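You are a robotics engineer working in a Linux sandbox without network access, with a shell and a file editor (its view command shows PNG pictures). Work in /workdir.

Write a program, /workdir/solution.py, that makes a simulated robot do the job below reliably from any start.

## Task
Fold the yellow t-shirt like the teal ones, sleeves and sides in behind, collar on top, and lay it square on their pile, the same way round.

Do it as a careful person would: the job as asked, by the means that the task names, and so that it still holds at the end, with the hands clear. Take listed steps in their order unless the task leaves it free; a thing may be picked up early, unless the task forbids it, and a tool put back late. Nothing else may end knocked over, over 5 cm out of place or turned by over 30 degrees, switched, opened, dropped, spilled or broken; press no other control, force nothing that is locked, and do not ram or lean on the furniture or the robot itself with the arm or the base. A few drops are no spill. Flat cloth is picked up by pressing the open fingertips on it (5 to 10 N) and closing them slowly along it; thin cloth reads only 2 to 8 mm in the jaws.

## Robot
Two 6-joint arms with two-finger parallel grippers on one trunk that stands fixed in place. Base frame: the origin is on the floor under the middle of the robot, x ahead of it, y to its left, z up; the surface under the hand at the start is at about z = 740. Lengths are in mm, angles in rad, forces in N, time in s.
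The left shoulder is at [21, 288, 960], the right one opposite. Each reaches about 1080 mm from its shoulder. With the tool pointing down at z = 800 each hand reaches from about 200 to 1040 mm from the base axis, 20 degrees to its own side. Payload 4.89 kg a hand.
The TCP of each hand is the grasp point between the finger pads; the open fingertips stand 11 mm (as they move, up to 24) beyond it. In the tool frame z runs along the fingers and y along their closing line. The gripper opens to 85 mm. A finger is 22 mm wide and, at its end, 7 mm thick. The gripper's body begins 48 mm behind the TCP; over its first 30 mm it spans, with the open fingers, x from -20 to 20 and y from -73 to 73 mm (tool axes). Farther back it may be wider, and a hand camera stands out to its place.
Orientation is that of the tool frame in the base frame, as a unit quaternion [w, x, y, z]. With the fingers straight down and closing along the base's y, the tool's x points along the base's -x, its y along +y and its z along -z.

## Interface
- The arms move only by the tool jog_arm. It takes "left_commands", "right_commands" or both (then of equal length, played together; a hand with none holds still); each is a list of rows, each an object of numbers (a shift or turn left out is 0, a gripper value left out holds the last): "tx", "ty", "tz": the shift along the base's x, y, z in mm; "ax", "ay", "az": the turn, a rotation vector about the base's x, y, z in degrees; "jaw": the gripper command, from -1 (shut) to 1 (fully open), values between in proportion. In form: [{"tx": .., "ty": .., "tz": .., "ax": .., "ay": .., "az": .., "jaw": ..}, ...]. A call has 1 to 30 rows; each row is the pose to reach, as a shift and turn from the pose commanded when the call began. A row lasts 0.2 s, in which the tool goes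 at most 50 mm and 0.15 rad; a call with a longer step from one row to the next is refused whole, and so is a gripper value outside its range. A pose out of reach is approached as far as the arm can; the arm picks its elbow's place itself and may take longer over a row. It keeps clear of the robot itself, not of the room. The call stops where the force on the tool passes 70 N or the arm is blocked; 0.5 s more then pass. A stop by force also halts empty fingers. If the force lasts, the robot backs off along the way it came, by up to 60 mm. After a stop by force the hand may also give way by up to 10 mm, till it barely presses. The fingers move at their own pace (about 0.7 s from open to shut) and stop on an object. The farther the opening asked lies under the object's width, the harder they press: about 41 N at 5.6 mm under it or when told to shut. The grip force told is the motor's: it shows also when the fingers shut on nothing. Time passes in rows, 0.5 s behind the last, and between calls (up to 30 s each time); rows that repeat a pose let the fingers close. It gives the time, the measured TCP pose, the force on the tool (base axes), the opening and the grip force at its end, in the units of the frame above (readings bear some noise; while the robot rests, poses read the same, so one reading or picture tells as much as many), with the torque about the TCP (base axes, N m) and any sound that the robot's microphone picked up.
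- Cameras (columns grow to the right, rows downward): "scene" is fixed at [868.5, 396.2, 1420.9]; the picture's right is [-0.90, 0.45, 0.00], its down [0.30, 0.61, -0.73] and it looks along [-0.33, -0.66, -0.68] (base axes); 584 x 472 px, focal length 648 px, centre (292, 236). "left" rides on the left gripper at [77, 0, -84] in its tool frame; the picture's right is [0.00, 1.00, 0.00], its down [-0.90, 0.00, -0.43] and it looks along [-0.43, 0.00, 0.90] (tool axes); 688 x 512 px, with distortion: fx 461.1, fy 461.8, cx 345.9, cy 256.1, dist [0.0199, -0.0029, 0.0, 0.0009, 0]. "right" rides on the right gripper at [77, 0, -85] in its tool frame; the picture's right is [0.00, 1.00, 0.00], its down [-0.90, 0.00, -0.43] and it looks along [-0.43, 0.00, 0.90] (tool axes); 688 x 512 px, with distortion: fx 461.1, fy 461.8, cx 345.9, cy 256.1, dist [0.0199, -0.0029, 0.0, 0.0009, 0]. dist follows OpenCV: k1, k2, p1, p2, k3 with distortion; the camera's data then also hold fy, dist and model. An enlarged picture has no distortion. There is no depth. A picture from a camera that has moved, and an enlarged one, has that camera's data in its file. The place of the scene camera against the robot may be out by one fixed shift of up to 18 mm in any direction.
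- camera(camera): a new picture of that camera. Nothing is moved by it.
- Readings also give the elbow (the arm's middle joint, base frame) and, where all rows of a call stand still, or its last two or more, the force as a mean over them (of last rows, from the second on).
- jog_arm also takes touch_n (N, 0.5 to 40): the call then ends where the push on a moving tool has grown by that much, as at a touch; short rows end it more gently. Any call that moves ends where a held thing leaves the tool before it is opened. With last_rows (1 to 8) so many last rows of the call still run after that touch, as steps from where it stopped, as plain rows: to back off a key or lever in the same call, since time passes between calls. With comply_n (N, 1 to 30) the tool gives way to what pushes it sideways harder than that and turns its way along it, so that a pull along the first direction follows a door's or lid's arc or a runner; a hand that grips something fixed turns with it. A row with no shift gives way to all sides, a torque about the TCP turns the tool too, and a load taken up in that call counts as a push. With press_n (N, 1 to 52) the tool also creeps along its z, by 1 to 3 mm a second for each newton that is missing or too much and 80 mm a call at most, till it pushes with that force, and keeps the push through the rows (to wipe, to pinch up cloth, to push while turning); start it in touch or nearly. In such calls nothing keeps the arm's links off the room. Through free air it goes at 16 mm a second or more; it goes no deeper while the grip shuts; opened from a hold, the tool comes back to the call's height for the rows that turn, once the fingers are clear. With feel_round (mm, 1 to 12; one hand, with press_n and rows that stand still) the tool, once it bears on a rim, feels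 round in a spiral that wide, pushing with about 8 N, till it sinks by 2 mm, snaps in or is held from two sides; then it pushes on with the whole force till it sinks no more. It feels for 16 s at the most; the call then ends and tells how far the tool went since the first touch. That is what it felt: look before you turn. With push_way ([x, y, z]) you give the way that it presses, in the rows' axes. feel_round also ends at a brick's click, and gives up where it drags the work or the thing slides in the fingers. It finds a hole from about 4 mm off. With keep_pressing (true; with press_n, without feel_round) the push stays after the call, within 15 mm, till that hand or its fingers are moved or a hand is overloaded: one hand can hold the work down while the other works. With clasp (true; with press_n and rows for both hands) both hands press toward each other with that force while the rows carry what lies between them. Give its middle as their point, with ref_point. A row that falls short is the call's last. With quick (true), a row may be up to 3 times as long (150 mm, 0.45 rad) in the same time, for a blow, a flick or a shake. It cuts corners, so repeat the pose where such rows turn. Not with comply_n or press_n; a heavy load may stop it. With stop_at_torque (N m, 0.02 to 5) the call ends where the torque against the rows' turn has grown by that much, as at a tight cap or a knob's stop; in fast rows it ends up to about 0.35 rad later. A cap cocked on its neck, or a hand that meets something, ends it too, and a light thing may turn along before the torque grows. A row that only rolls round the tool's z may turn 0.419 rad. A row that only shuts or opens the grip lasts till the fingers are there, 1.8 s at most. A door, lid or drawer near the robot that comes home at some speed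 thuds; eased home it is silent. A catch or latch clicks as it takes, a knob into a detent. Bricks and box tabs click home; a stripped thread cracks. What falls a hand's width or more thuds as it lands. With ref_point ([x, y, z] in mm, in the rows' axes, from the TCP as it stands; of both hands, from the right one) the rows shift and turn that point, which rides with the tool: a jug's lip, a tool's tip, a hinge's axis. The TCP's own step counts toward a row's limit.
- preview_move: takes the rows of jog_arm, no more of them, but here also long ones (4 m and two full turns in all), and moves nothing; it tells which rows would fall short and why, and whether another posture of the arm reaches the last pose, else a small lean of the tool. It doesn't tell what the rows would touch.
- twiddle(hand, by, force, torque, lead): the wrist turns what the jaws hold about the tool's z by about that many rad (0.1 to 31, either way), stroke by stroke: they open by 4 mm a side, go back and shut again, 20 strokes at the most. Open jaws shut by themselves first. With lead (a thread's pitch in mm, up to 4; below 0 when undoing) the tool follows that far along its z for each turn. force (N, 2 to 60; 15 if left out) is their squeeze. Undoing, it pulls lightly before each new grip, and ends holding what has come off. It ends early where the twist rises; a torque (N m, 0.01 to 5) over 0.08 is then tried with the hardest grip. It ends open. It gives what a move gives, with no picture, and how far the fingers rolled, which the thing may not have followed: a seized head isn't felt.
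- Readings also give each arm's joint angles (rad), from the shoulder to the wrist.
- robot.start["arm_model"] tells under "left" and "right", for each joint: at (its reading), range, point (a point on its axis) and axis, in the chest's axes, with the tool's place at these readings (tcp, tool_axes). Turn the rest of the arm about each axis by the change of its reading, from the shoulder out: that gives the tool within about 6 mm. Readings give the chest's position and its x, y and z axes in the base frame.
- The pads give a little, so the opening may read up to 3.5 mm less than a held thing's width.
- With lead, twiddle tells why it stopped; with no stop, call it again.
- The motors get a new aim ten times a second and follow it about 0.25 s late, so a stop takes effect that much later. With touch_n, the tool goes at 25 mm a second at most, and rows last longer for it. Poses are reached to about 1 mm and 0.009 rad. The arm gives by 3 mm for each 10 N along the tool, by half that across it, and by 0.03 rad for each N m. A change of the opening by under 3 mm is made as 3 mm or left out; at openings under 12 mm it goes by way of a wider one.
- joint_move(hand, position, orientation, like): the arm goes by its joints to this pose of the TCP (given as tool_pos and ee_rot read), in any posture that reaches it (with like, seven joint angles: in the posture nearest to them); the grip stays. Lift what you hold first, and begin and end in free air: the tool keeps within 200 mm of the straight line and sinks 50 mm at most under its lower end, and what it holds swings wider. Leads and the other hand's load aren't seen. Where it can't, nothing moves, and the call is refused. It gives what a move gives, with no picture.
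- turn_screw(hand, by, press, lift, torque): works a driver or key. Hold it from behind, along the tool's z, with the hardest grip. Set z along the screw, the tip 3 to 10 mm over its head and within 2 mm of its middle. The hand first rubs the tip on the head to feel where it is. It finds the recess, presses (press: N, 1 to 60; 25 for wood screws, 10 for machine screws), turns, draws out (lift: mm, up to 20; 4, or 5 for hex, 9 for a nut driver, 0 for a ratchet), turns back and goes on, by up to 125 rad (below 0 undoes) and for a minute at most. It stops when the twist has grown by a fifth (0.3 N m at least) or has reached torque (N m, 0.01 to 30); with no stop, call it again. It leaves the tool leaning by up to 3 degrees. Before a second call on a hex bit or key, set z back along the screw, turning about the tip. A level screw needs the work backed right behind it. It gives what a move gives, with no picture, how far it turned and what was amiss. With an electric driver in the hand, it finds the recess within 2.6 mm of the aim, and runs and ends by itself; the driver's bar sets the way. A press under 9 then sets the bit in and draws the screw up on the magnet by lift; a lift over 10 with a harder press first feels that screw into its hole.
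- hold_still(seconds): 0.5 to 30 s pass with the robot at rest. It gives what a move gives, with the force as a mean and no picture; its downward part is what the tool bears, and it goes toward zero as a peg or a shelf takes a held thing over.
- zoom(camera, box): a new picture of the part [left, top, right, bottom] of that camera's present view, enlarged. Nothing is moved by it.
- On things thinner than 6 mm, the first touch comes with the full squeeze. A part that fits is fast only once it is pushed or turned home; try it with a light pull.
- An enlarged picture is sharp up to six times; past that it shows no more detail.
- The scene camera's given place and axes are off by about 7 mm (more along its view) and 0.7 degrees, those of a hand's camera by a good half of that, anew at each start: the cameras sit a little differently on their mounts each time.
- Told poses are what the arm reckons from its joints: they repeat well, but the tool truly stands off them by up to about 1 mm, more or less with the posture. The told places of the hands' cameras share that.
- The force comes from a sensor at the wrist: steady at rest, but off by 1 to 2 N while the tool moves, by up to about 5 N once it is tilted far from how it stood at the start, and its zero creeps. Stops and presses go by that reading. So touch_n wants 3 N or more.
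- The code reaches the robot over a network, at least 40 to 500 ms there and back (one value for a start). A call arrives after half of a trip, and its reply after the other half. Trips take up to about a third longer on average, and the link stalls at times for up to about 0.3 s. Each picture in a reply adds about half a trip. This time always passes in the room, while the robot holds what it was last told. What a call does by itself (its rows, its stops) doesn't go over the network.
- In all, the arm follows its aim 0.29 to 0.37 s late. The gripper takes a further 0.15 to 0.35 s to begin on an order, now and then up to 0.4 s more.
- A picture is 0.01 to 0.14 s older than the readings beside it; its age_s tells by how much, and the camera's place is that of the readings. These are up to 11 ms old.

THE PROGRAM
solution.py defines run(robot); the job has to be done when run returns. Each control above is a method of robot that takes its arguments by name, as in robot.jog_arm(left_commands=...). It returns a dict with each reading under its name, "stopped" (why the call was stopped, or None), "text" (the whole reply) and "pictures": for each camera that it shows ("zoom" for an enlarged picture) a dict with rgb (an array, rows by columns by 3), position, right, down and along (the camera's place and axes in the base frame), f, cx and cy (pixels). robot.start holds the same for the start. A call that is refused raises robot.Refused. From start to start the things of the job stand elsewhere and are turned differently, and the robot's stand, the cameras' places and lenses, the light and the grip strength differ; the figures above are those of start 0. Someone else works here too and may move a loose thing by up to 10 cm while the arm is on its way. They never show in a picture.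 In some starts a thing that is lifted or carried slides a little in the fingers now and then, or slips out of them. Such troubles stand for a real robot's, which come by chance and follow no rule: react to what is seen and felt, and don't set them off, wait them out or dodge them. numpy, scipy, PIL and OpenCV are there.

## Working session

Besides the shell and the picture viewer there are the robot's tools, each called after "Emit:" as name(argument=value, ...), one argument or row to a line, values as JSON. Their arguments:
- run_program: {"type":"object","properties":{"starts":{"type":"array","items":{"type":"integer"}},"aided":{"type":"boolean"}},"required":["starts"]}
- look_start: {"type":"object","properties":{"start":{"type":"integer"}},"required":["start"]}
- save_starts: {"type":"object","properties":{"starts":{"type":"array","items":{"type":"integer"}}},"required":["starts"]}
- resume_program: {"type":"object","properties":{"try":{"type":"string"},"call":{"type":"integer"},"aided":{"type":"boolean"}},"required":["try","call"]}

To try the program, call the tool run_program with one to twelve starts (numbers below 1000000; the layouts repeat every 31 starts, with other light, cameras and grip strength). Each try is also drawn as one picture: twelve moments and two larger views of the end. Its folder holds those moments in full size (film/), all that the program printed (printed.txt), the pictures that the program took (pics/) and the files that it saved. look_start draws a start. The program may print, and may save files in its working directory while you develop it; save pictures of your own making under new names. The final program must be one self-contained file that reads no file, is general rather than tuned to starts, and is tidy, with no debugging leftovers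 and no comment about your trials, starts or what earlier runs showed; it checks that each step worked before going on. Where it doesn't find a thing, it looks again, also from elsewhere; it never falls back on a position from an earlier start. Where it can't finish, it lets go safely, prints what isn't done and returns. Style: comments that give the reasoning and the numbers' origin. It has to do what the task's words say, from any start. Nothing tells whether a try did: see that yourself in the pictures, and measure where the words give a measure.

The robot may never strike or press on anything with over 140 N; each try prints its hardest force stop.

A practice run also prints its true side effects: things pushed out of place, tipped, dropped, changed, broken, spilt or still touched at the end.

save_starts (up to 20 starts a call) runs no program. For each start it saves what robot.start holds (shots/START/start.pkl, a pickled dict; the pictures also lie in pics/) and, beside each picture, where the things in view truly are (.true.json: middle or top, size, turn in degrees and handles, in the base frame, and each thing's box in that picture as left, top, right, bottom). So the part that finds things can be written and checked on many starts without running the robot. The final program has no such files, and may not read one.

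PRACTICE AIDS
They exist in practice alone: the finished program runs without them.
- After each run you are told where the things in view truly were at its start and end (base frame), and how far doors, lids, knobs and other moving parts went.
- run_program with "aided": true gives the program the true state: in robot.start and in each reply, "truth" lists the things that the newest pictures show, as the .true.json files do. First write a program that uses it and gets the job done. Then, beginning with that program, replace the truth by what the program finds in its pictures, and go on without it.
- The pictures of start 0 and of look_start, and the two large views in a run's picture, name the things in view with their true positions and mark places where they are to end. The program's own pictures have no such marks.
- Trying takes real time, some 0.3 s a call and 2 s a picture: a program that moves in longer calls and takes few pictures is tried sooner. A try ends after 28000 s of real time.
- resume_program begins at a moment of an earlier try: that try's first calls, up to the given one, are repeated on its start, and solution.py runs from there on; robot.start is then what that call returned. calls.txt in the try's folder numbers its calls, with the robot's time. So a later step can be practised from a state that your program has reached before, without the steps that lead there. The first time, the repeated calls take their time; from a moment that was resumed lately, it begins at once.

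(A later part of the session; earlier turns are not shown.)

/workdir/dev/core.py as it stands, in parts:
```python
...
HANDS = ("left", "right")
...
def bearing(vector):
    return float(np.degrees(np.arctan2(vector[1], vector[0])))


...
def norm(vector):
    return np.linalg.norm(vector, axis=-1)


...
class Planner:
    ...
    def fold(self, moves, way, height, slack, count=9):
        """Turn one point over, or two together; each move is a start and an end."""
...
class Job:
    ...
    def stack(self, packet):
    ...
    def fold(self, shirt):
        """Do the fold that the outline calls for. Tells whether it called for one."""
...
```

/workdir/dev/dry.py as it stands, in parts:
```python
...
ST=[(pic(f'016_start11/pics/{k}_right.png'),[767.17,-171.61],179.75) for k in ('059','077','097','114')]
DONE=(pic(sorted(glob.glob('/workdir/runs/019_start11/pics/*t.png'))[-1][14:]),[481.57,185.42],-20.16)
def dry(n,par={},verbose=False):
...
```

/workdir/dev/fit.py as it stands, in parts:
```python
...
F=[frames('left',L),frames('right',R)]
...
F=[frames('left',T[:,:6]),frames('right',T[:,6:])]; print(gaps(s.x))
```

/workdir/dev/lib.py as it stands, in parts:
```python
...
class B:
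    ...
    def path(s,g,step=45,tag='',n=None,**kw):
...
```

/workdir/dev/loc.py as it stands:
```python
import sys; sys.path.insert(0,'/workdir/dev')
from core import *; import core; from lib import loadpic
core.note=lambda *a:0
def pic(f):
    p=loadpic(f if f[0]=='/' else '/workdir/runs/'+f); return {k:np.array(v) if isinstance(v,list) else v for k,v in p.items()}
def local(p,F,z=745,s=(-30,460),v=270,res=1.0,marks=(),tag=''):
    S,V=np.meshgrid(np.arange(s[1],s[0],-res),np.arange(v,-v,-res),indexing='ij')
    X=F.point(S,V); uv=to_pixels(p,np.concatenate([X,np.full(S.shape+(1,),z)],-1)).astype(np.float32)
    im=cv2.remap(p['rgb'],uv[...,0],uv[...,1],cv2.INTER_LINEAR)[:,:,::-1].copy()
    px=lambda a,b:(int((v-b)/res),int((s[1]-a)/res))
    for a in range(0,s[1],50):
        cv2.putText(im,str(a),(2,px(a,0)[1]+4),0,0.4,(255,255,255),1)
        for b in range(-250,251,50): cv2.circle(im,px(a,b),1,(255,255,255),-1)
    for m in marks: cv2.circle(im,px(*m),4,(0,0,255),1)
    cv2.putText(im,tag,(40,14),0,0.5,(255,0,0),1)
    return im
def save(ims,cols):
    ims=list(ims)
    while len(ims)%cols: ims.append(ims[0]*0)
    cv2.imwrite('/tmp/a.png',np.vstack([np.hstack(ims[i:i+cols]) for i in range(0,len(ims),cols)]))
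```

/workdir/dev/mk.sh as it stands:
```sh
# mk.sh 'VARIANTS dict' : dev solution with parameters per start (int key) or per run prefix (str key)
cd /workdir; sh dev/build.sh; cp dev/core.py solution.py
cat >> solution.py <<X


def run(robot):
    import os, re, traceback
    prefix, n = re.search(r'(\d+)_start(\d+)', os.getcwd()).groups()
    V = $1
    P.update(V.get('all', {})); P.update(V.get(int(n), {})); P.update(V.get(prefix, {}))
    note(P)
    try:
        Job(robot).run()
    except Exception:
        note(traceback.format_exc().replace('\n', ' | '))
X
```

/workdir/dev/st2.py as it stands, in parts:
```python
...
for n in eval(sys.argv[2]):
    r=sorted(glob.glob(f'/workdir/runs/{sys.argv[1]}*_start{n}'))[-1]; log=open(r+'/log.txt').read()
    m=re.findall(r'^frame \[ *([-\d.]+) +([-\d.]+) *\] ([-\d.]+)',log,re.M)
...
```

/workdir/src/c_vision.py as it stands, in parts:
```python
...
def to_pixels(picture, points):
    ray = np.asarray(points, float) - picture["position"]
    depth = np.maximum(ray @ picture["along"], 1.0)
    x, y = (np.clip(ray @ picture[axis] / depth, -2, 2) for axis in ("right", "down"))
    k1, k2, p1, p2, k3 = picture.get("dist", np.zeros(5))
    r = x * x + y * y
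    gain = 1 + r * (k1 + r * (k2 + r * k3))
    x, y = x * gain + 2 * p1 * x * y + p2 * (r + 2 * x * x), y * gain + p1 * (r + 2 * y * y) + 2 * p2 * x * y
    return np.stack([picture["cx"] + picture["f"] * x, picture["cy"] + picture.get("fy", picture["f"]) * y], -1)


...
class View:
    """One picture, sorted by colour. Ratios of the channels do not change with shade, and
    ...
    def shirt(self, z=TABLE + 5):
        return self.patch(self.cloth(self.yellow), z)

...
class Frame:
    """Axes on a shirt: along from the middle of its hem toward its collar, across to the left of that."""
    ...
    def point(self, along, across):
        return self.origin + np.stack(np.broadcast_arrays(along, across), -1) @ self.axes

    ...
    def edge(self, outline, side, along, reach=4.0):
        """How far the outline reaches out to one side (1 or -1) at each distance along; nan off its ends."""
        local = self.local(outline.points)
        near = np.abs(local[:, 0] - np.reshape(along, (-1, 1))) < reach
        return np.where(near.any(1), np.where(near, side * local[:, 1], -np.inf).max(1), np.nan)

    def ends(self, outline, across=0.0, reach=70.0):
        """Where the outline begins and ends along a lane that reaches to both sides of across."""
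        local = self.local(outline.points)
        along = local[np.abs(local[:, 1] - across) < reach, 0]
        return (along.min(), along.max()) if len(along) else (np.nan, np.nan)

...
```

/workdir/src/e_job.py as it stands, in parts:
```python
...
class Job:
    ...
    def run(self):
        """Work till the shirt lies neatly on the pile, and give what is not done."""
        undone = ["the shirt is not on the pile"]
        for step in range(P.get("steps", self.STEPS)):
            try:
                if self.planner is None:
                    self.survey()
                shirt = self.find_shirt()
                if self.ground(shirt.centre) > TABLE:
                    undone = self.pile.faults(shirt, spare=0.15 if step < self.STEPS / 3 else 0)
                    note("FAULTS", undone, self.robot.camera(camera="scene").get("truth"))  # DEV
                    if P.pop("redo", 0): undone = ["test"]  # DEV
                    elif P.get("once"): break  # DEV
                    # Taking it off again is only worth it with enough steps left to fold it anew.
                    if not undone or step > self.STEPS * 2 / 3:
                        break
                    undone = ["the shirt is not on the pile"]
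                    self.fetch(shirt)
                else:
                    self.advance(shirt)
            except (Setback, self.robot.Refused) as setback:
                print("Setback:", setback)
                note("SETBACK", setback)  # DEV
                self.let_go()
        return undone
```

View /tmp/a.png

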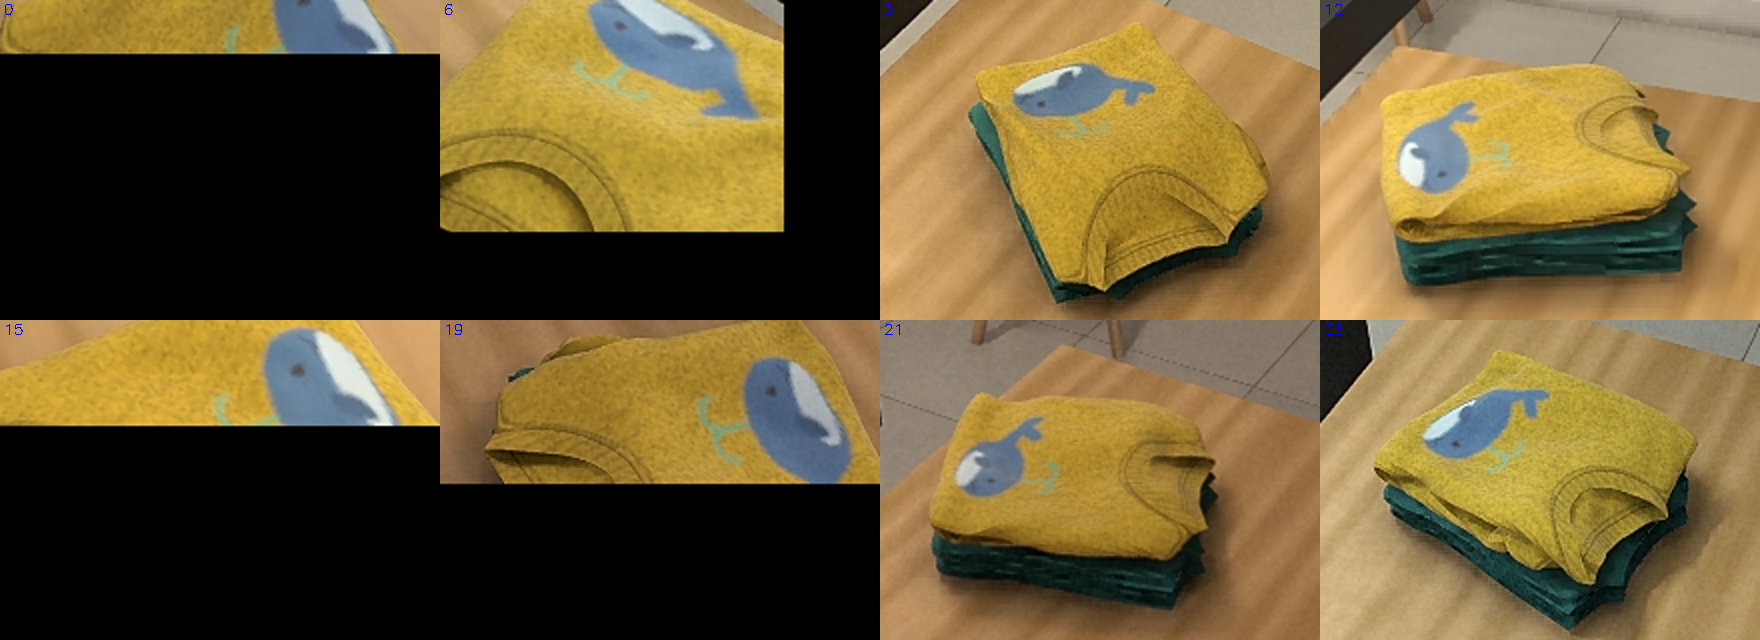

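```bash
cd /workdir; sed -i 's/step < self.STEPS \/ 3/step < self.STEPS \/ 3/' src/e_job.py; sh dev/mk.sh "{'all':dict(steps=20), 314:dict(redo=1), 317:dict(redo=1)}"
```

```text
(no output)
```

Emit:
run_program(
  starts=[314,317,315,338,336,319,320,323,326,328,334,339],
  aided=true,
)

```text
start 314: the program ran to its end; ended at 776 s after 282 calls; force stops 0; side effects: none; picture: runs/022_start314/film.png
truly, at the start (base frame, mm): yellow t-shirt middle [758.0, -8.0, 772.0], its own corners (two of the hem, then the upper outer ends) [[836.0, 7.0, 741.0], [765.0, -10.0, 741.0], [696.0, 84.0, 741.0], [823.0, -77.0, 741.0]], the middle of its top edge [672.0, 4.0, 745.0], 20% lying open
truly, at the end (base frame, mm): yellow t-shirt middle [481.0, -207.0, 746.0], its own corners (two of the hem, then the upper outer ends) [[622.0, -9.0, 752.0], [329.0, 4.0, 743.0], [237.0, -318.0, 743.0], [715.0, -306.0, 751.0]], the middle of its top edge [478.0, -225.0, 742.0], 73% lying open; sample bouquet middle [925.0, -645.0, 851.0], turned -90.0 degrees

start 317: the program ran to its end; ended at 688 s after 258 calls; force stops 0; side effects: none; picture: runs/022_start317/film.png
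truly, at the start (base frame, mm): yellow t-shirt middle [739.0, 98.0, 772.0], its own corners (two of the hem, then the upper outer ends) [[814.0, 73.0, 741.0], [744.0, 93.0, 741.0], [730.0, 208.0, 741.0], [761.0, 7.0, 741.0]], the middle of its top edge [669.0, 151.0, 745.0], 21% lying open; folded teal t-shirt middle [477.0, 267.0, 771.0], turned -81.0 degrees; folded teal t-shirt middle [485.0, 275.0, 750.0], turned -82.0 degrees
truly, at the end (base frame, mm): yellow t-shirt middle [463.0, 262.0, 797.0], its own corners (two of the hem, then the upper outer ends) [[554.0, 343.0, 802.0], [568.0, 232.0, 789.0], [543.0, 241.0, 809.0], [458.0, 298.0, 796.0]], the middle of its top edge [560.0, 301.0, 794.0], 26% lying open; folded teal t-shirt middle [477.0, 268.0, 771.0], turned -81.0 degrees; folded teal t-shirt middle [485.0, 275.0, 750.0], turned -82.0 degrees
Setback: a pinch took no cloth

start 315: the program ran to its end; ended at 829 s after 294 calls; force stops 0; side effects: none; picture: runs/022_start315/film.png
truly, at the start (base frame, mm): yellow t-shirt middle [772.0, -112.0, 772.0], its own corners (two of the hem, then the upper outer ends) [[849.0, -92.0, 741.0], [779.0, -115.0, 741.0], [704.0, -26.0, 741.0], [841.0, -177.0, 741.0]], the middle of its top edge [685.0, -107.0, 745.0], 21% lying open; folded teal t-shirt middle [399.0, 3.0, 771.0], turned -87.0 degrees; folded teal t-shirt middle [408.0, 6.0, 750.0], turned -88.0 degrees
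truly, at the end (base frame, mm): yellow t-shirt middle [503.0, -406.0, 749.0], its own corners (two of the hem, then the upper outer ends) [[282.0, -369.0, 742.0], [330.0, -276.0, 744.0], [649.0, -270.0, 746.0], [530.0, -411.0, 765.0]], the middle of its top edge [679.0, -521.0, 745.0], 66% lying open; sample bouquet middle [925.0, -845.0, 851.0], turned -90.0 degrees

start 338: the program ran to its end; ended at 942 s after 287 calls; force stops 0; side effects: none; picture: runs/022_start338/film.png
truly, at the start (base frame, mm): yellow t-shirt middle [714.0, -161.0, 772.0], its own corners (two of the hem, then the upper outer ends) [[792.0, -146.0, 741.0], [721.0, -163.0, 741.0], [652.0, -69.0, 741.0], [779.0, -230.0, 741.0]], the middle of its top edge [628.0, -149.0, 745.0], 20% lying open; folded teal t-shirt middle [477.0, 38.0, 771.0], turned -101.0 degrees; folded teal t-shirt middle [483.0, 32.0, 750.0], turned -102.0 degrees
truly, at the end (base frame, mm): yellow t-shirt middle [586.0, -189.0, 758.0], its own corners (two of the hem, then the upper outer ends) [[672.0, -139.0, 749.0], [560.0, -335.0, 742.0], [659.0, -124.0, 764.0], [632.0, -191.0, 748.0]], the middle of its top edge [714.0, -126.0, 770.0], 26% lying open; folded teal t-shirt middle [478.0, 37.0, 771.0], turned -101.0 degrees; folded teal t-shirt middle [483.0, 32.0, 750.0], turned -102.0 degrees

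start 336: the program ran to its end; ended at 880 s after 272 calls; force stops 0; side effects: none; picture: runs/022_start336/film.png
truly, at the start (base frame, mm): yellow t-shirt middle [811.0, 177.0, 772.0], its own corners (two of the hem, then the upper outer ends) [[866.0, 234.0, 741.0], [818.0, 179.0, 741.0], [708.0, 215.0, 741.0], [904.0, 158.0, 741.0]], the middle of its top edge [734.0, 136.0, 745.0], 20% lying open; folded teal t-shirt middle [537.0, 125.0, 771.0], turned -57.0 degrees; folded teal t-shirt middle [544.0, 125.0, 750.0], turned -59.0 degrees
truly, at the end (base frame, mm): yellow t-shirt middle [815.0, -28.0, 749.0], its own corners (two of the hem, then the upper outer ends) [[698.0, 142.0, 744.0], [614.0, -38.0, 750.0], [864.0, -208.0, 745.0], [739.0, -120.0, 744.0]], the middle of its top edge [995.0, -118.0, 755.0], 54% lying open; folded teal t-shirt middle [537.0, 124.0, 771.0], turned -57.0 degrees; folded teal t-shirt middle [544.0, 125.0, 750.0], turned -59.0 degrees

start 319: the program ran to its end; ended at 257 s after 97 calls; force stops 0; side effects: none; picture: runs/022_start319/film.png
truly, at the start (base frame, mm): yellow t-shirt middle [761.0, -54.0, 772.0], its own corners (two of the hem, then the upper outer ends) [[840.0, -66.0, 741.0], [767.0, -59.0, 741.0], [733.0, 53.0, 741.0], [799.0, -141.0, 741.0]], the middle of its top edge [684.0, -15.0, 745.0], 21% lying open; folded teal t-shirt middle [482.0, 176.0, 771.0], turned -63.0 degrees; folded teal t-shirt middle [487.0, 175.0, 750.0], turned -64.0 degrees
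truly, at the end (base frame, mm): yellow t-shirt middle [463.0, 172.0, 797.0], its own corners (two of the hem, then the upper outer ends) [[538.0, 244.0, 789.0], [559.0, 186.0, 807.0], [458.0, 202.0, 817.0], [470.0, 190.0, 793.0]], the middle of its top edge [563.0, 218.0, 789.0], 27% lying open; folded teal t-shirt middle [481.0, 176.0, 771.0], turned -63.0 degrees; folded teal t-shirt middle [487.0, 175.0, 750.0], turned -64.0 degrees

start 320: the program ran to its end; ended at 282 s after 95 calls; force stops 0; side effects: none; picture: runs/022_start320/film.png
truly, at the start (base frame, mm): yellow t-shirt middle [734.0, 59.0, 772.0], its own corners (two of the hem, then the upper outer ends) [[813.0, 66.0, 741.0], [741.0, 55.0, 741.0], [681.0, 155.0, 741.0], [792.0, -16.0, 741.0]], the middle of its top edge [650.0, 78.0, 745.0], 20% lying open; folded teal t-shirt middle [374.0, 185.0, 750.0], turned -67.0 degrees
truly, at the end (base frame, mm): yellow t-shirt middle [360.0, 181.0, 796.0], its own corners (two of the hem, then the upper outer ends) [[424.0, 254.0, 784.0], [455.0, 191.0, 789.0], [355.0, 207.0, 796.0], [408.0, 165.0, 796.0]], the middle of its top edge [472.0, 226.0, 782.0], 26% lying open; folded teal t-shirt middle [368.0, 184.0, 771.0], turned -66.0 degrees

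start 323: the program ran to its end; ended at 249 s after 99 calls; force stops 0; side effects: none; picture: runs/022_start323/film.png
truly, at the start (base frame, mm): yellow t-shirt middle [775.0, -162.0, 772.0], its own corners (two of the hem, then the upper outer ends) [[852.0, -179.0, 741.0], [780.0, -167.0, 741.0], [754.0, -54.0, 741.0], [807.0, -251.0, 741.0]], the middle of its top edge [700.0, -118.0, 745.0], 21% lying open; folded teal t-shirt middle [570.0, 144.0, 771.0], turned -95.0 degrees; folded teal t-shirt middle [577.0, 140.0, 750.0], turned -96.0 degrees
truly, at the end (base frame, mm): yellow t-shirt middle [561.0, 151.0, 796.0], its own corners (two of the hem, then the upper outer ends) [[657.0, 190.0, 794.0], [638.0, 87.0, 800.0], [610.0, 183.0, 794.0], [596.0, 114.0, 794.0]], the middle of its top edge [669.0, 126.0, 783.0], 27% lying open; folded teal t-shirt middle [570.0, 144.0, 771.0], turned -95.0 degrees; folded teal t-shirt middle [577.0, 140.0, 750.0], turned -96.0 degrees

start 326: the program ran to its end; ended at 250 s after 95 calls; force stops 0; side effects: none; picture: runs/022_start326/film.png
truly, at the start (base frame, mm): yellow t-shirt middle [739.0, 19.0, 772.0], its own corners (two of the hem, then the upper outer ends) [[818.0, 27.0, 741.0], [746.0, 15.0, 741.0], [686.0, 115.0, 741.0], [798.0, -56.0, 741.0]], the middle of its top edge [655.0, 37.0, 745.0], 20% lying open; folded teal t-shirt middle [332.0, 213.0, 771.0], turned -89.0 degrees; folded teal t-shirt middle [339.0, 214.0, 750.0], turned -90.0 degrees
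truly, at the end (base frame, mm): yellow t-shirt middle [316.0, 212.0, 797.0], its own corners (two of the hem, then the upper outer ends) [[390.0, 236.0, 805.0], [422.0, 183.0, 786.0], [340.0, 251.0, 808.0], [332.0, 173.0, 800.0]], the middle of its top edge [423.0, 212.0, 785.0], 25% lying open; folded teal t-shirt middle [332.0, 213.0, 771.0], turned -89.0 degrees; folded teal t-shirt middle [339.0, 214.0, 750.0], turned -90.0 degrees

start 328: the program ran to its end; ended at 249 s after 92 calls; force stops 0; side effects: none; picture: runs/022_start328/film.png
truly, at the start (base frame, mm): yellow t-shirt middle [735.0, 312.0, 772.0], its own corners (two of the hem, then the upper outer ends) [[813.0, 328.0, 741.0], [743.0, 310.0, 741.0], [672.0, 403.0, 741.0], [801.0, 244.0, 741.0]], the middle of its top edge [649.0, 323.0, 745.0], 20% lying open; folded teal t-shirt middle [507.0, 480.0, 771.0], turned -103.0 degrees; folded teal t-shirt middle [512.0, 475.0, 750.0], turned -104.0 degrees
truly, at the end (base frame, mm): yellow t-shirt middle [494.0, 484.0, 796.0], its own corners (two of the hem, then the upper outer ends) [[599.0, 521.0, 786.0], [565.0, 426.0, 794.0], [503.0, 509.0, 801.0], [518.0, 460.0, 801.0]], the middle of its top edge [606.0, 451.0, 783.0], 28% lying open; folded teal t-shirt middle [507.0, 480.0, 771.0], turned -103.0 degrees; folded teal t-shirt middle [512.0, 475.0, 750.0], turned -104.0 degrees

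start 334: the program ran to its end; ended at 299 s after 98 calls; force stops 0; side effects: none; picture: runs/022_start334/film.png
truly, at the start (base frame, mm): yellow t-shirt middle [810.0, 124.0, 772.0], its own corners (two of the hem, then the upper outer ends) [[883.0, 155.0, 741.0], [818.0, 123.0, 741.0], [731.0, 201.0, 741.0], [888.0, 70.0, 741.0]], the middle of its top edge [724.0, 118.0, 745.0], 20% lying open; folded teal t-shirt middle [459.0, 345.0, 771.0], turned -77.0 degrees; folded teal t-shirt middle [467.0, 354.0, 750.0], turned -78.0 degrees
truly, at the end (base frame, mm): yellow t-shirt middle [450.0, 355.0, 795.0], its own corners (two of the hem, then the upper outer ends) [[513.0, 417.0, 786.0], [516.0, 327.0, 803.0], [497.0, 385.0, 794.0], [498.0, 331.0, 797.0]], the middle of its top edge [571.0, 381.0, 780.0], 28% lying open; folded teal t-shirt middle [459.0, 345.0, 771.0], turned -77.0 degrees; folded teal t-shirt middle [467.0, 354.0, 750.0], turned -78.0 degrees

start 339: the program ran to its end; ended at 241 s after 95 calls; force stops 0; side effects: none; picture: runs/022_start339/film.png
truly, at the start (base frame, mm): yellow t-shirt middle [731.0, -2.0, 772.0], its own corners (two of the hem, then the upper outer ends) [[805.0, 27.0, 741.0], [739.0, -3.0, 741.0], [653.0, 76.0, 741.0], [807.0, -58.0, 741.0]], the middle of its top edge [644.0, -7.0, 745.0], 20% lying open; folded teal t-shirt middle [360.0, 211.0, 771.0], turned -81.0 degrees; folded teal t-shirt middle [368.0, 219.0, 750.0], turned -82.0 degrees
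truly, at the end (base frame, mm): yellow t-shirt middle [345.0, 212.0, 796.0], its own corners (two of the hem, then the upper outer ends) [[415.0, 281.0, 784.0], [446.0, 205.0, 784.0], [347.0, 218.0, 791.0], [389.0, 182.0, 800.0]], the middle of its top edge [467.0, 217.0, 783.0], 28% lying open; folded teal t-shirt middle [360.0, 211.0, 771.0], turned -81.0 degrees; folded teal t-shirt middle [368.0, 219.0, 750.0], turned -82.0 degrees
truly, parts that move: ceiling light switch rocker turns from -7 (shut) to 7 (open) degrees: 7 at the start, 7 to 7 on the way, 7 at the end
```

```bash
cd /workdir; cat > dev/sum.py <<'E'
import glob,re,numpy as np,os,sys
for g in sys.argv[1].split():
 for r in sorted(glob.glob('/workdir/runs/'+g)):
    L=open(r+'/log.txt').read().split('\n'); out=[]
    for l in L:
        k=l.split(' ')[0]
        if k=='OPEN': out.append('O')
        if k=='FETCH': out.append('FETCH')
        if k=='SPREAD': out.append('S^' if 'True' in l else 'Sv')
        if k=='swap': out.append('swap')
        if k=='preview': out.append('p')
        if k=='stretch': out.append('%.0f'%float(l.split()[2]))
        if l=='held False': out.append('SLIP')
        if k=='SETBACK': out.append('<'+l[8:34]+'>')
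        if k=='Traceback': out.append(l[-300:])
        if k=='FAULTS': out.append(re.sub(r"its |the pile's|'",'',l[7:].split(']')[0])+']')
        if k=='FOLD':
            m=re.match(r'FOLD \[ *([-\d.]+) +([-\d.]+) *\] (.*)',l); b,t=float(m[1]),float(m[2]); e=np.array(eval(m[3].replace('nan','np.nan')))
            if t-b>370:
                if e.max(1).min()>140: out.append(f'\n      flat {b:.0f}..{t:.0f}')
                elif e.max()>140: out.append(f'one {e[0,1]:.0f},{e[0,-3]:.0f}/{e[1,1]:.0f}')
                else: out.append(f'strip {b:.0f}..{t:.0f} {e[0,1]:.0f},{e[0,-3]:.0f}/{e[1,1]:.0f},{e[1,-3]:.0f}')
                top=t
            else: out.append(f'pack fold@{top-b:.0f} len {t-b:.0f} w{e.sum(0).mean():.0f}')
        if k=='RESULT':
            m=re.match(r'RESULT \[ *([-\d.]+) +([-\d.]+) *\] (\[\[.*?\]\])',l); e=np.array(eval(m[3])); b,t=float(m[1]),float(m[2])
            out.append(f'=> {b:.0f}..{t:.0f} len {t-b:.0f} w {e.sum(0)[1]:.0f}-{e.sum(0).max():.0f} mid {(e[0]-e[1])[1]/2:.0f},{(e[0]-e[1])[-2]/2:.0f} col '+re.search(r'collar (\S+)',l)[1])
    print(os.path.basename(r)[1:].replace('_start',' '),*out)
E
python dev/sum.py "022*"; python dev/res.py "022*" 6
```

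```text
22 314 O 519 S^ 
      flat -10..408 one 86,81/152 strip -21..400 81,82/87,91 pack fold@216 len 216 w176 => -8..207 len 215 w 174-184 mid 2,3 col 8.0 [] FETCH O 257 O 419 O 507 O 497 Sv 
      flat -10..419 one 83,84/151 strip -22..415 73,81/85,80 pack fold@213 len 223 w163 => -12..207 len 219 w 165-209 mid 2,2 col 40.0 ["size differs from ", something sticks out, collar is not in the middle] FETCH O 439 O 520 O 502
22 315 O 508 S^ 
      flat -4..417 one 83,84/153 strip -13..410 79,80/91,97 pack fold@214 len 217 w181 => -5..217 len 222 w 174-201 mid -1,8 col 2.0 [something sticks out] FETCH O 467 O 527 O 497 S^ 
      flat -16..427 one 86,90/152 strip -21..417 82,86/84,102 pack fold@218 len 220 w187 => -4..218 len 222 w 177-210 mid -6,-4 col -22.0 ["size differs from ", something sticks out] FETCH O 437 O 427 O 494 O 436
22 317 O 511 S^ 
      flat -9..404 one 79,82/154 strip -23..400 72,80/90,92 pack fold@215 len 216 w173 => -10..226 len 236 w 178-198 mid -1,15 col 32.0 [something sticks out, collar is not in the middle] FETCH O 466 O 415 SLIP O <a pinch took no cloth> O 382 O 443 O 397 Sv 
      flat -4..407 one 89,100/148 strip -33..404 87,99/86,83 pack fold@214 len 222 w179 => -7..217 len 224 w 172-199 mid -4,-2 col 14.0 []
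22 319 O 511 S^ 
      flat -7..408 one 94,95/155 strip -15..404 88,91/86,94 pack fold@218 len 214 w187 => -6..213 len 219 w 171-189 mid 0,2 col -2.0 []
22 320 O 512 S^ 
      flat -9..410 one 81,80/150 strip -27..401 76,77/87,91 pack fold@223 len 212 w174 => 1..228 len 227 w 173-185 mid -4,3 col -6.0 []
22 323 O 469 S^ 
      flat -9..433 one 84,83/149 strip -20..424 78,80/93,90 pack fold@224 len 218 w178 => -4..220 len 224 w 172-196 mid 6,0 col -2.0 []
22 326 O 508 S^ 
      flat -8..408 one 82,81/154 strip -18..402 77,80/94,91 pack fold@221 len 211 w175 => -7..219 len 226 w 177-183 mid -2,-2 col 4.0 []
22 328 O 491 S^ 
      flat -8..403 one 90,91/151 strip -11..399 89,92/88,87 pack fold@223 len 211 w181 => -6..224 len 230 w 177-193 mid 2,0 col -4.0 []
22 334 O 451 S^ 
      flat -7..434 one 86,86/148 strip -17..426 79,83/84,88 pack fold@233 len 222 w172 => -4..239 len 243 w 169-191 mid 4,12 col 14.0 []
22 336 O 509 S^ 
      flat -8..403 one 70,82/159 strip -29..396 60,70/94,94 pack fold@222 len 214 w167 => 7..258 len 251 w 160-171 mid -6,13 col 30.0 ["size differs from ", "edges are off ", something sticks out, collar is not in the middle] FETCH O 490 O 391 O 428 Sv swap SLIP O 515 O 389 Sv swap O 526 O 438 S^ Sv 
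      flat -2..378 one 61,87/163 strip -40..367 52,79/96,92 O 468
22 338 O 501 S^ 
      flat -6..399 SLIP one 84,86/149 strip -17..397 78,85/84,89 pack fold@209 len 203 w177 => 6..245 len 239 w 177-229 mid 0,-12 col 50.0 ["size differs from ", "edges are off ", something sticks out, collar is not in the middle] FETCH O 445 O 367 O 431 SLIP O 440 O 468 O 453 O 513 S^ 
      flat -6..408 one 76,83/142 strip -24..406 72,83/88,94 pack fold@222 len 208 w178 => 4..241 len 237 w 174-217 mid -1,-8 col 50.0 ["size differs from ", "edges are off ", something sticks out, collar is not in the middle] FETCH
22 339 O 510 S^ 
      flat -8..430 one 80,83/148 strip -21..423 75,78/88,101 pack fold@224 len 221 w181 => -7..224 len 231 w 181-197 mid -2,6 col -8.0 []
```

View /tmp/a.png

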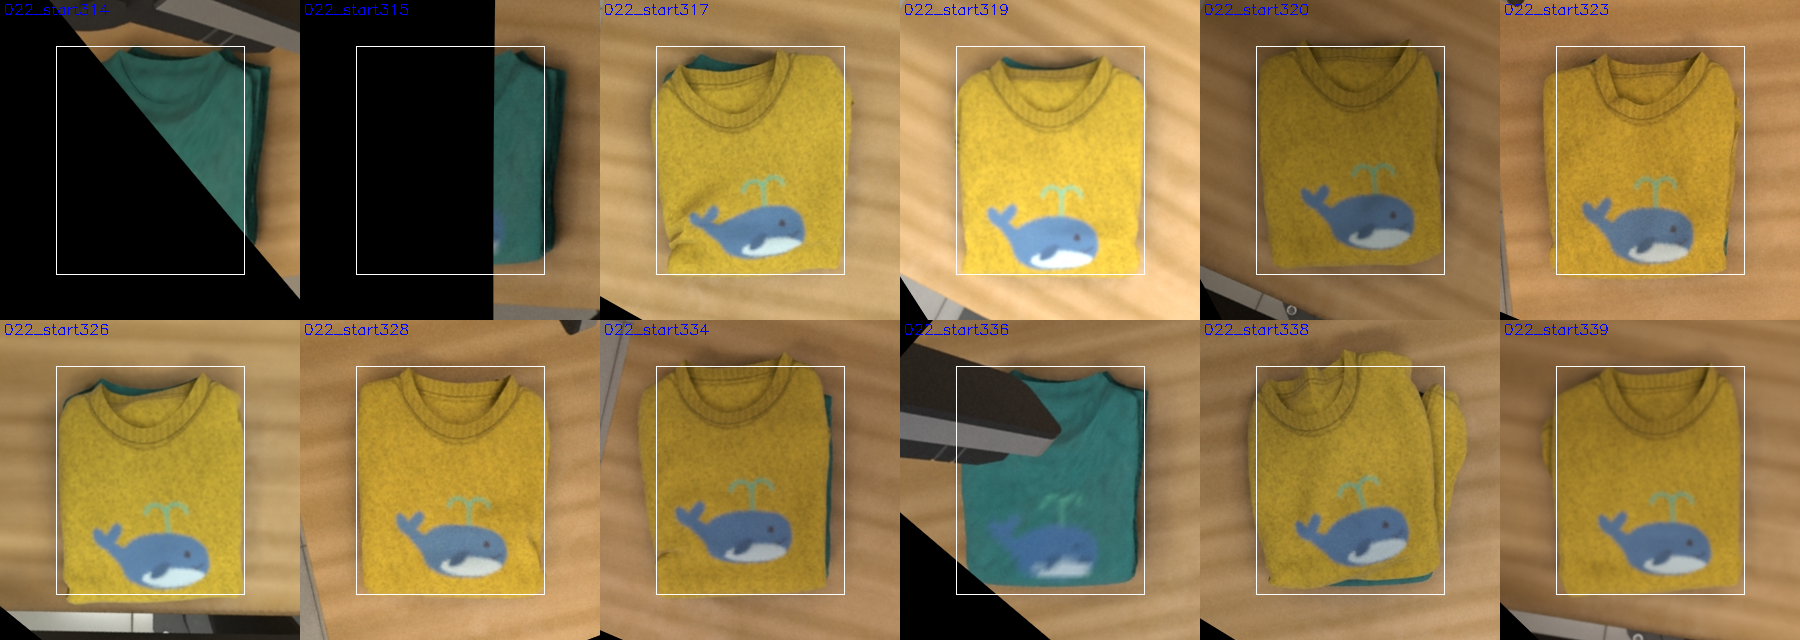

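```bash
cd /workdir; cat > dev/res2.py <<'E'
import sys,glob,re,os; sys.path.insert(0,'/workdir/dev')
from loc import *; from data import PILE
# every look at the shirt on the pile
ims=[]
for g in sys.argv[1].split():
  for r in sorted(glob.glob('/workdir/runs/'+g)):
    n=int(r.split('start')[-1].split('_')[0]); x,y,a=PILE[n%31]; c=np.array([x,y]); F=Frame(c,a+90); last=-9
    for f in sorted(glob.glob(r+'/pics/*t.png'))[10:]:
        p=pic(f)
        if not 1100<p['position'][2]<1262: continue
        sh=View(p).shirt(794)
        if not sh or norm(sh.centre-c)>70 or not sh.whole: continue
        S,V=np.meshgrid(np.arange(150,-140,-1.2),np.arange(135,-135,-1.2),indexing='ij')
        uv=to_pixels(p,np.concatenate([F.point(S,V),np.full(S.shape+(1,),792.)],-1)).astype(np.float32)
        im=cv2.remap(p['rgb'],uv[...,0],uv[...,1],cv2.INTER_LINEAR)[:,:,::-1].copy()
        cv2.rectangle(im,(int(41/1.2),30),(int(229/1.2),int(264/1.2)),(255,255,255),1); cv2.putText(im,os.path.basename(r)[1:].replace('_start','/')+' '+os.path.basename(f)[:3],(3,14),0,0.5,(255,0,0),1)
        k=int(os.path.basename(f)[:3])
        if k-last<8: ims.pop()
        ims.append(im); last=k
save(ims,int(sys.argv[2]) if len(sys.argv)>2 else 8)
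E
python dev/res2.py "022_start314 022_start315 022_start317 022_start336 022_start338 022_start334" 5; for n in 314 317 336 338 315; do grep -B14 "^RESULT" runs/022_start$n/log.txt | grep -E "^(plan|pile)|w[0-9]\.[0-9] r" | cut -c1-170; done
```

```text
pile [388.23 246.33] -9.55 216.43 178.43
plan 51 19 {'left': [[537, -85, 757, -109, -19, 6], [314, 325, 804, -100, -10, 10]], 'right': [[495, -210, 757, 71, -19, 6], [292, 196, 804, 80, 28, 0]]}
   jog 233.0 l [ 537  -86  749 -109  -19    6] F[0.7, 0.1, 7.8] w8.1 r [ 495 -210  746   72  -19    6] F[-0.6, -0.5, 8.9] w8.1 
   jog 237.9 l [ 313  325  802 -100  -10   10] F[2.4, -1.3, 2.7] w6.8 r [292 196 801  80  28   0] F[0.6, 1.0, -0.2] w7.3 
pile [388.23 245.61] -9.05 217.16 178.10
plan 51 16 {'left': [[564, -113, 757, -99, -20, 3], [307, 320, 804, -99, -10, 10]], 'right': [[546, -233, 757, 81, -20, 3], [288, 200, 804, 81, 28, 0]]}
   jog 597.2 l [ 564 -114  747  -99  -20    3] F[-0.8, -0.1, 7.1] w8.3 r [ 547 -233  747   82  -20    3] F[1.6, 0.9, 7.6] w6.0 
   jog 602.5 l [307 320 802 -99 -10  10] F[1.7, -1.5, 1.8] w7.5 r [287 201 802  81  28   0] F[0.2, 0.7, 0.4] w4.7 
pile [478.03 266.93] 10.04 218.72 179.79
plan 45 15 {'left': [[575, -66, 757, -100, -20, 4], [382, 315, 804, -80, 10, 10]], 'right': [[552, -191, 757, 80, -20, 4], [404, 189, 804, 100, 30, 5]]}
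   jog 232.6 l [ 575  -66  748 -100  -20    3] F[-3.4, -0.9, 7.1] w8.6 r [ 553 -191  751   80  -20    4] F[0.5, 1.8, 7.8] w5.9 
   jog 237.9 l [383 315 801 -80  10  10] F[2.7, 0.7, 1.2] w7.0 r [404 189 802 100  30   5] F[1.6, 1.4, -0.6] w5.1 
pile [477.85 266.96] 10.28 218.55 179.86
plan 51 31 {'left': [[554, -68, 757, -86, -20, -2], [376, 317, 804, -80, 0, 0]], 'right': [[565, -203, 757, 94, -20, -2], [400, 184, 804, 100, 30, 5]]}
   jog 674.2 l [554 -68 746 -86 -20  -2] F[-2.1, -1.2, 6.6] w7.0 r [ 565 -202  746   94  -19   -1] F[1.5, 1.6, 7.4] w5.1 
   jog 679.9 l [377 318 802 -80   1   0] F[1.5, 0.4, 0.2] w6.6 r [400 183 803 100  29   5] F[0.8, 1.3, -0.1] w4.3 
pile [542.32 126.10] 32.95 219.46 181.53
plan 52 12 {'left': [[719, -45, 757, -30, -3, -21], [442, 130, 804, -57, 25, 16]], 'right': [[820, -102, 757, 150, -10, -17], [505, 33, 804, 123, 20, 20]]}
   jog 256.5 l [720 -45 746 -30  -2 -22] F[-0.7, 0.0, 6.9] w7.6 r [ 820 -102  749  150  -10  -17] F[-0.8, 1.2, 7.2] w6.4 
   jog 261.8 l [440 130 800 -57  25  17] F[0.9, 0.6, -0.6] w6.9 r [504  32 801 123  20  20] F[-0.8, 1.1, 0.7] w4.8 
pile [474.67  38.30] -10.40 216.84 178.53
plan 17 21 {'left': [[613, -172, 757, -32, -4, -21], [409, 116, 804, -100, 30, -5]], 'right': [[723, -240, 757, 148, -11, -17], [385, -11, 804, 80, 30, -5]]}
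   jog 287.5 l [ 614 -172  750  -32   -4  -21] F[1.3, 0.8, 6.7] w6.8 r [ 723 -239  751  148  -10  -17] F[0.6, 1.2, 6.2] w2.7 
   jog 293.5 l [ 408  116  802 -101   30   -5] F[0.4, -0.7, 0.6] w6.0 r [386 -12 803  79  30  -5] F[1.3, 1.5, 0.5] w2.7 
pile [474.36  38.76] -10.56 216.74 178.59
plan 25 19 {'left': [[640, -144, 757, -20, -7, -19], [406, 116, 804, -101, 29, -6]], 'right': [[758, -187, 757, 160, -22, -13], [383, -9, 804, 79, 29, -6]]}
   jog 899.0 l [ 640 -144  749  -20   -7  -19] F[2.2, -0.7, 7.0] w6.8 r [ 758 -187  751  160  -22  -13] F[1.9, 2.4, 7.0] w5.3 
   jog 905.0 l [ 406  116  801 -100   30   -6] F[1.2, -0.7, 0.4] w6.5 r [383  -9 802  80  30  -6] F[1.3, 2.2, 1.4] w2.4 
pile [395.73   3.44] 3.12 214.15 176.45
plan 22 14 {'left': [[567, -196, 757, -24, -1, -22], [304, 66, 804, -87, 30, 2]], 'right': [[691, -250, 757, 156, -8, -18], [312, -69, 804, 93, 30, 2]]}
   jog 251.6 l [ 567 -197  748  -24    0  -22] F[-2.3, -1.4, 6.4] w7.6 r [ 692 -249  748  156   -8  -19] F[0.3, -0.1, 6.8] w6.8 
   jog 256.8 l [304  67 801 -86  31   2] F[0.9, -0.4, 1.1] w6.5 r [311 -70 801  94  30   2] F[1.8, 0.8, 1.4] w5.9 
pile [395.89   3.46 ] 3.11 214.15 176.53
plan 29 9 {'left': [[604, -151, 757, -15, -5, -19], [304, 68, 804, -87, 30, 2]], 'right': [[738, -187, 757, 165, -21, -15], [311, -71, 804, 93, 30, 2]]}
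   jog 597.2 l [ 604 -153  747  -15   -5  -19] F[-3.5, -0.1, 8.0] w7.2 r [ 739 -188  748  165  -21  -16] F[-1.0, -3.3, 7.3] w7.2 
   jog 603.1 l [303  68 801 -87  30   2] F[0.0, 0.0, 0.3] w5.2 r [310 -70 802  93  30   2] F[2.9, 1.0, 1.0] w6.5 
```

View /tmp/a.png

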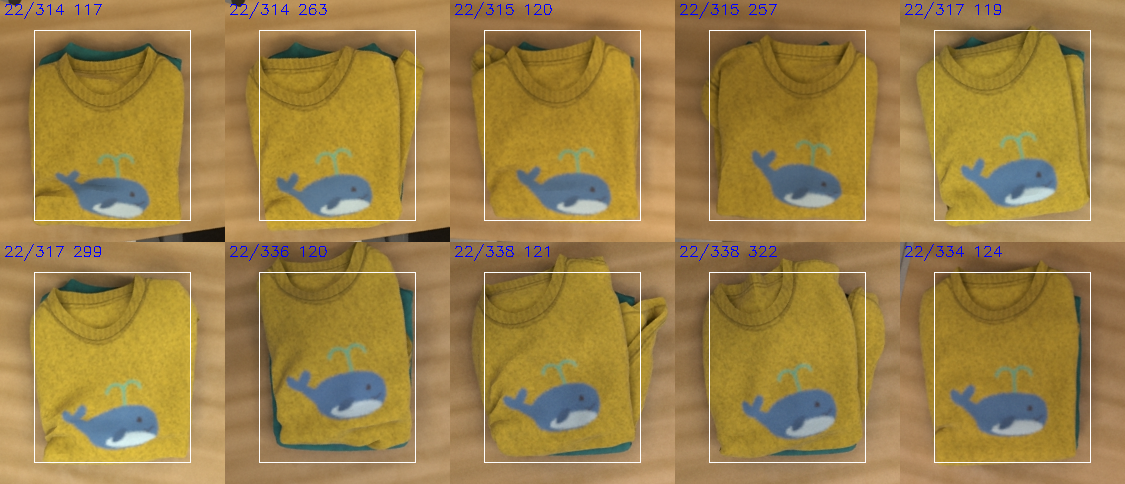

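```bash
cd /workdir; cat > dev/grip.py <<'E'
import sys,glob,re,os; sys.path.insert(0,'/workdir/dev')
from loc import *; from data import PILE
rows=[]; ims=[]
for g in sys.argv[1].split():
  for r in sorted(glob.glob('/workdir/runs/'+g)):
    L=open(r+'/log.txt').read().split('\n'); n=int(r.split('start')[-1]); x,y,a=PILE[n%31]
    P_=[(f,pic(f)) for f in sorted(glob.glob(r+'/pics/*t.png'))[10:]]
    P_=[(f,p,View(p).shirt()) for f,p in P_ if p['position'][2]>1200]; P_=[q for q in P_ if q[2]]
    for i,l in enumerate(L):
        if l.startswith('shirt'): c=np.array(re.findall(r'-?\d+',l)[:3],float)
        if l.startswith('plan') and ', 757,' in l:
            pl=eval(l[l.index('{'):]); J=[m for m in L[i:i+14] if m.startswith('   jog')]
            W=[[float(w) for w in re.findall(r' w([\d.]+)',m)] for m in J]; k=[j for j,w in enumerate(W) if max(w)<15][0]
            Z=[float(m.split()[2]) for m in re.findall(r'[lr] \[([^\]]*)\]',J[k])]; Z0=[float(m.split()[2]) for m in re.findall(r'[lr] \[([^\]]*)\]',J[k-1])]
            f,p,sh=min(P_,key=lambda q:abs(q[2].area-c[2])+100*norm(q[2].centre-c[:2]))
            A,B=np.array(pl['left'][0][:2],float),np.array(pl['right'][0][:2],float); F=Frame((A+B)/2,bearing(A-B)+90); h=norm(A-B)/2
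            e=[F.ends(sh,s*h,10)[0] for s in (-1,1)]; sd=[F.edge(sh,s,15)[0]-h for s in (-1,1)]
            res=[m for m in L[i:i+30] if m.startswith('RESULT')]; col=re.search(r'collar (\S+)',res[0]) if res else None
            print(os.path.basename(r)[1:].replace('_start','/'),os.path.basename(f)[4],'edge',np.round(e),'side',np.round(sd),'z',Z0,Z,'lean',[round(float(np.dot(pl[q][0][4:],F.axes[0]))) for q in HANDS],'w',W[k],W[k+1],'col',col and col[1])
E
python dev/grip.py "020* 021* 022*"
```

```text
20/1 r edge [-17. -17.] side [23. 21.] z [764.0, 764.0] [750.0, 746.0] lean [20, 20] w [8.0, 8.0] [6.5, 6.5] col None
20/11 r edge [-16. -23.] side [22. 22.] z [764.0, 764.0] [746.0, 748.0] lean [20, 20] w [6.7, 4.8] [5.3, 4.5] col None
20/12 r edge [-13. -17.] side [23. 22.] z [764.0, 764.0] [749.0, 748.0] lean [20, 20] w [7.1, 8.1] [5.6, 6.8] col None
20/14 r edge [-15. -19.] side [22. 22.] z [764.0, 764.0] [749.0, 749.0] lean [20, 20] w [6.4, 6.8] [5.2, 6.4] col None
20/22 r edge [-16. -19.] side [22. 23.] z [764.0, 764.0] [748.0, 748.0] lean [20, 20] w [6.8, 7.9] [4.0, 6.8] col None
20/27 r edge [-16. -18.] side [22. 22.] z [764.0, 764.0] [747.0, 746.0] lean [20, 20] w [7.2, 6.5] [6.8, 4.2] col None
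20/3 r edge [-20. -19.] side [22. 22.] z [764.0, 764.0] [747.0, 748.0] lean [20, 20] w [7.1, 8.2] [4.4, 6.5] col None
20/30 r edge [-16. -18.] side [22. 21.] z [764.0, 764.0] [747.0, 746.0] lean [30, 30] w [8.8, 7.6] [7.2, 6.5] col None
21/0 r edge [-16. -20.] side [23. 21.] z [764.0, 764.0] [748.0, 747.0] lean [20, 20] w [6.6, 7.0] [5.1, 6.6] col None
21/12 r edge [-16. -20.] side [22. 22.] z [764.0, 765.0] [749.0, 745.0] lean [20, 20] w [7.1, 7.1] [5.9, 6.5] col None
21/15 r edge [-16. -15.] side [22. 22.] z [764.0, 764.0] [746.0, 747.0] lean [20, 20] w [7.2, 7.5] [6.0, 6.3] col None
21/19 r edge [-16. -24.] side [22. 21.] z [763.0, 764.0] [750.0, 747.0] lean [20, 20] w [8.1, 4.4] [7.2, 4.0] col None
21/2 r edge [-16. -19.] side [22. 22.] z [764.0, 765.0] [746.0, 748.0] lean [20, 20] w [5.9, 7.3] [4.0, 5.3] col None
21/21 r edge [-16. -16.] side [23. 21.] z [764.0, 763.0] [747.0, 747.0] lean [20, 20] w [8.8, 7.2] [6.7, 6.1] col None
21/23 r edge [-15. -20.] side [22. 21.] z [763.0, 764.0] [750.0, 747.0] lean [21, 21] w [7.2, 7.2] [6.8, 6.0] col NoneTraceback (most recent call last):
  File "/workdir/dev/grip.py", line 13, in <module>
    W=[[float(w) for w in re.findall(r' w([\d.]+)',m)] for m in J]; k=[j for j,w in enumerate(W) if max(w)<15][0]
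                                                                      ~~~~~~~~~~~~~~~~~~~~~~~~~~~~~~~~~~~~~~~~^^^
IndexError: list index out of range
```

```bash
cd /workdir; sed -i 's/L\[i:i+14\]/L[i:i+70]/; s/L\[i:i+30\]/L[i:i+90]/' dev/grip.py; python dev/grip.py "021_start26 021_start6 021_start8 022*" | sed 's/\.0,/,/g; s/\.0\]/]/g'
```

```text
21/26 l edge [-16. -15.] side [22. 22.] z [764, 764] [749, 750] lean [20, 20] w [7.5, 7.5] [6.5, 6.8] col None
21/6 r edge [-16. -20.] side [22. 23.] z [764, 764] [749, 747] lean [20, 20] w [7.8, 7.8] [6.3, 6.7] col None
21/8 r edge [-16. -17.] side [22. 22.] z [764, 764] [747, 748] lean [20, 20] w [7.8, 7.8] [5.9, 6.3] col None
22/314 r edge [-18. -16.] side [21. 23.] z [764, 764] [749, 746] lean [20, 20] w [8.1, 8.1] [6.8, 7.3] col 8.0
22/314 r edge [-16. -19.] side [22. 21.] z [764, 764] [747, 747] lean [20, 20] w [8.3, 6] [7.5, 4.7] col 40.0
22/315 r edge [-16. -19.] side [21. 23.] z [764, 764] [748, 748] lean [21, 20] w [7.6, 6.8] [6.5, 5.9] col 2.0
22/315 r edge [-16. -21.] side [22. 22.] z [764, 764] [747, 748] lean [20, 20] w [7.2, 7.2] [5.2, 6.5] col -22.0
22/317 r edge [-16. -22.] side [21. 23.] z [764, 764] [748, 751] lean [20, 20] w [8.6, 5.9] [7, 5.1] col 32.0
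22/317 r edge [-18. -16.] side [22. 22.] z [765, 763] [746, 746] lean [20, 20] w [7, 5.1] [6.6, 4.3] col 14.0
22/319 r edge [-16. -22.] side [22. 22.] z [764, 764] [749, 748] lean [20, 20] w [7.6, 7.6] [6.9, 6.9] col -2.0
22/320 r edge [-16. -22.] side [23. 21.] z [764, 765] [748, 748] lean [20, 20] w [8.4, 7.9] [7.6, 6.8] col -6.0
22/323 r edge [-16. -17.] side [21. 23.] z [764, 764] [748, 746] lean [20, 20] w [7.3, 4.7] [6, 3.9] col -2.0
22/326 r edge [-17. -16.] side [23. 22.] z [764, 764] [747, 748] lean [20, 20] w [8, 7.7] [7.3, 6.3] col 4.0
22/328 r edge [-16. -22.] side [22. 21.] z [764, 764] [747, 748] lean [20, 20] w [7.2, 6.9] [6.3, 4.5] col -4.0
22/334 r edge [-17. -22.] side [21. 22.] z [764, 764] [750, 747] lean [20, 20] w [7, 6.4] [6.4, 4.5] col 14.0
22/336 l edge [-18. -26.] side [22. 22.] z [765, 764] [746, 749] lean [20, 20] w [7.6, 6.4] [6.9, 4.8] col 30.0
22/338 r edge [-16. -23.] side [22. 22.] z [764, 765] [750, 751] lean [20, 20] w [6.8, 2.7] [6, 2.7] col 50.0
22/338 l edge [-16. -28.] side [22. 24.] z [763, 764] [749, 751] lean [20, 20] w [6.8, 5.3] [6.5, 2.4] col 50.0
22/339 r edge [-15. -18.] side [22. 22.] z [764, 764] [747, 747] lean [20, 20] w [8, 8] [7.2, 6.8] col -8.0
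```

```bash
cd /workdir; cat > dev/seq2.py <<'E'
import sys,glob,cv2,re,numpy as np,os; sys.path.insert(0,'/workdir/dev')
from loc import *
# seq2.py PREFIX starts width cols: the pictures that OPEN and SPREAD were chosen from, with the grips
w=int(sys.argv[3]); cols=int(sys.argv[4]); ims=[]
for n in eval(sys.argv[2]):
    r=sorted(glob.glob(f'/workdir/runs/{sys.argv[1]}*_start{n}'))[-1]; row=[]
    Q=[(f,pic(f)) for f in sorted(glob.glob(r+'/pics/*t.png'))[10:]]; Q=[(f,p,View(p).shirt()) for f,p in Q]; Q=[q for q in Q if q[2]]
    L=open(r+'/log.txt').read().split('\n'); first=True
    for i,l in enumerate(L):
        if l.startswith('shirt'): c=np.array(re.findall(r'-?\d+',l)[:3],float)
        if l.startswith(('OPEN','SPREAD')):
            f,p,sh=min(Q,key=lambda q:abs(q[2].area-c[2])+100*norm(q[2].centre-c[:2]))
            if int(os.path.basename(f)[:3])<int((sys.argv+[50])[5]): continue
            X,Y=np.meshgrid(c[0]-np.linspace(-290,290,w),c[1]-np.linspace(-290,290,w),indexing='ij')
            uv=to_pixels(p,np.stack([X,Y,0*X+745],-1)).astype(np.float32)
            im=cv2.remap(cv2.GaussianBlur(p['rgb'],(0,0),0.7),uv[...,0],uv[...,1],cv2.INTER_LINEAR)[:,:,::-1].copy()
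            pl=[m for m in L[i:i+3] if m.startswith('plan')]
            if pl:
                for h,v in eval(pl[0][pl[0].index('{'):]).items(): cv2.circle(im,(int((c[1]-v[0][1]+290)*w/580),int((c[0]-v[0][0]+290)*w/580)),4,(0,0,255),2)
            cv2.putText(im,f'{n} {os.path.basename(f)[:3]} {l[0]}',(3,14),0,0.45,(255,0,0),1); row.append(im)
    ims+=row+[row[0]*0]*(-len(row)%cols) if row else []
save(ims,cols)
E
python dev/seq2.py 022 "[314,315,317,338,336]" 220 8
```

```text
(no output)
```

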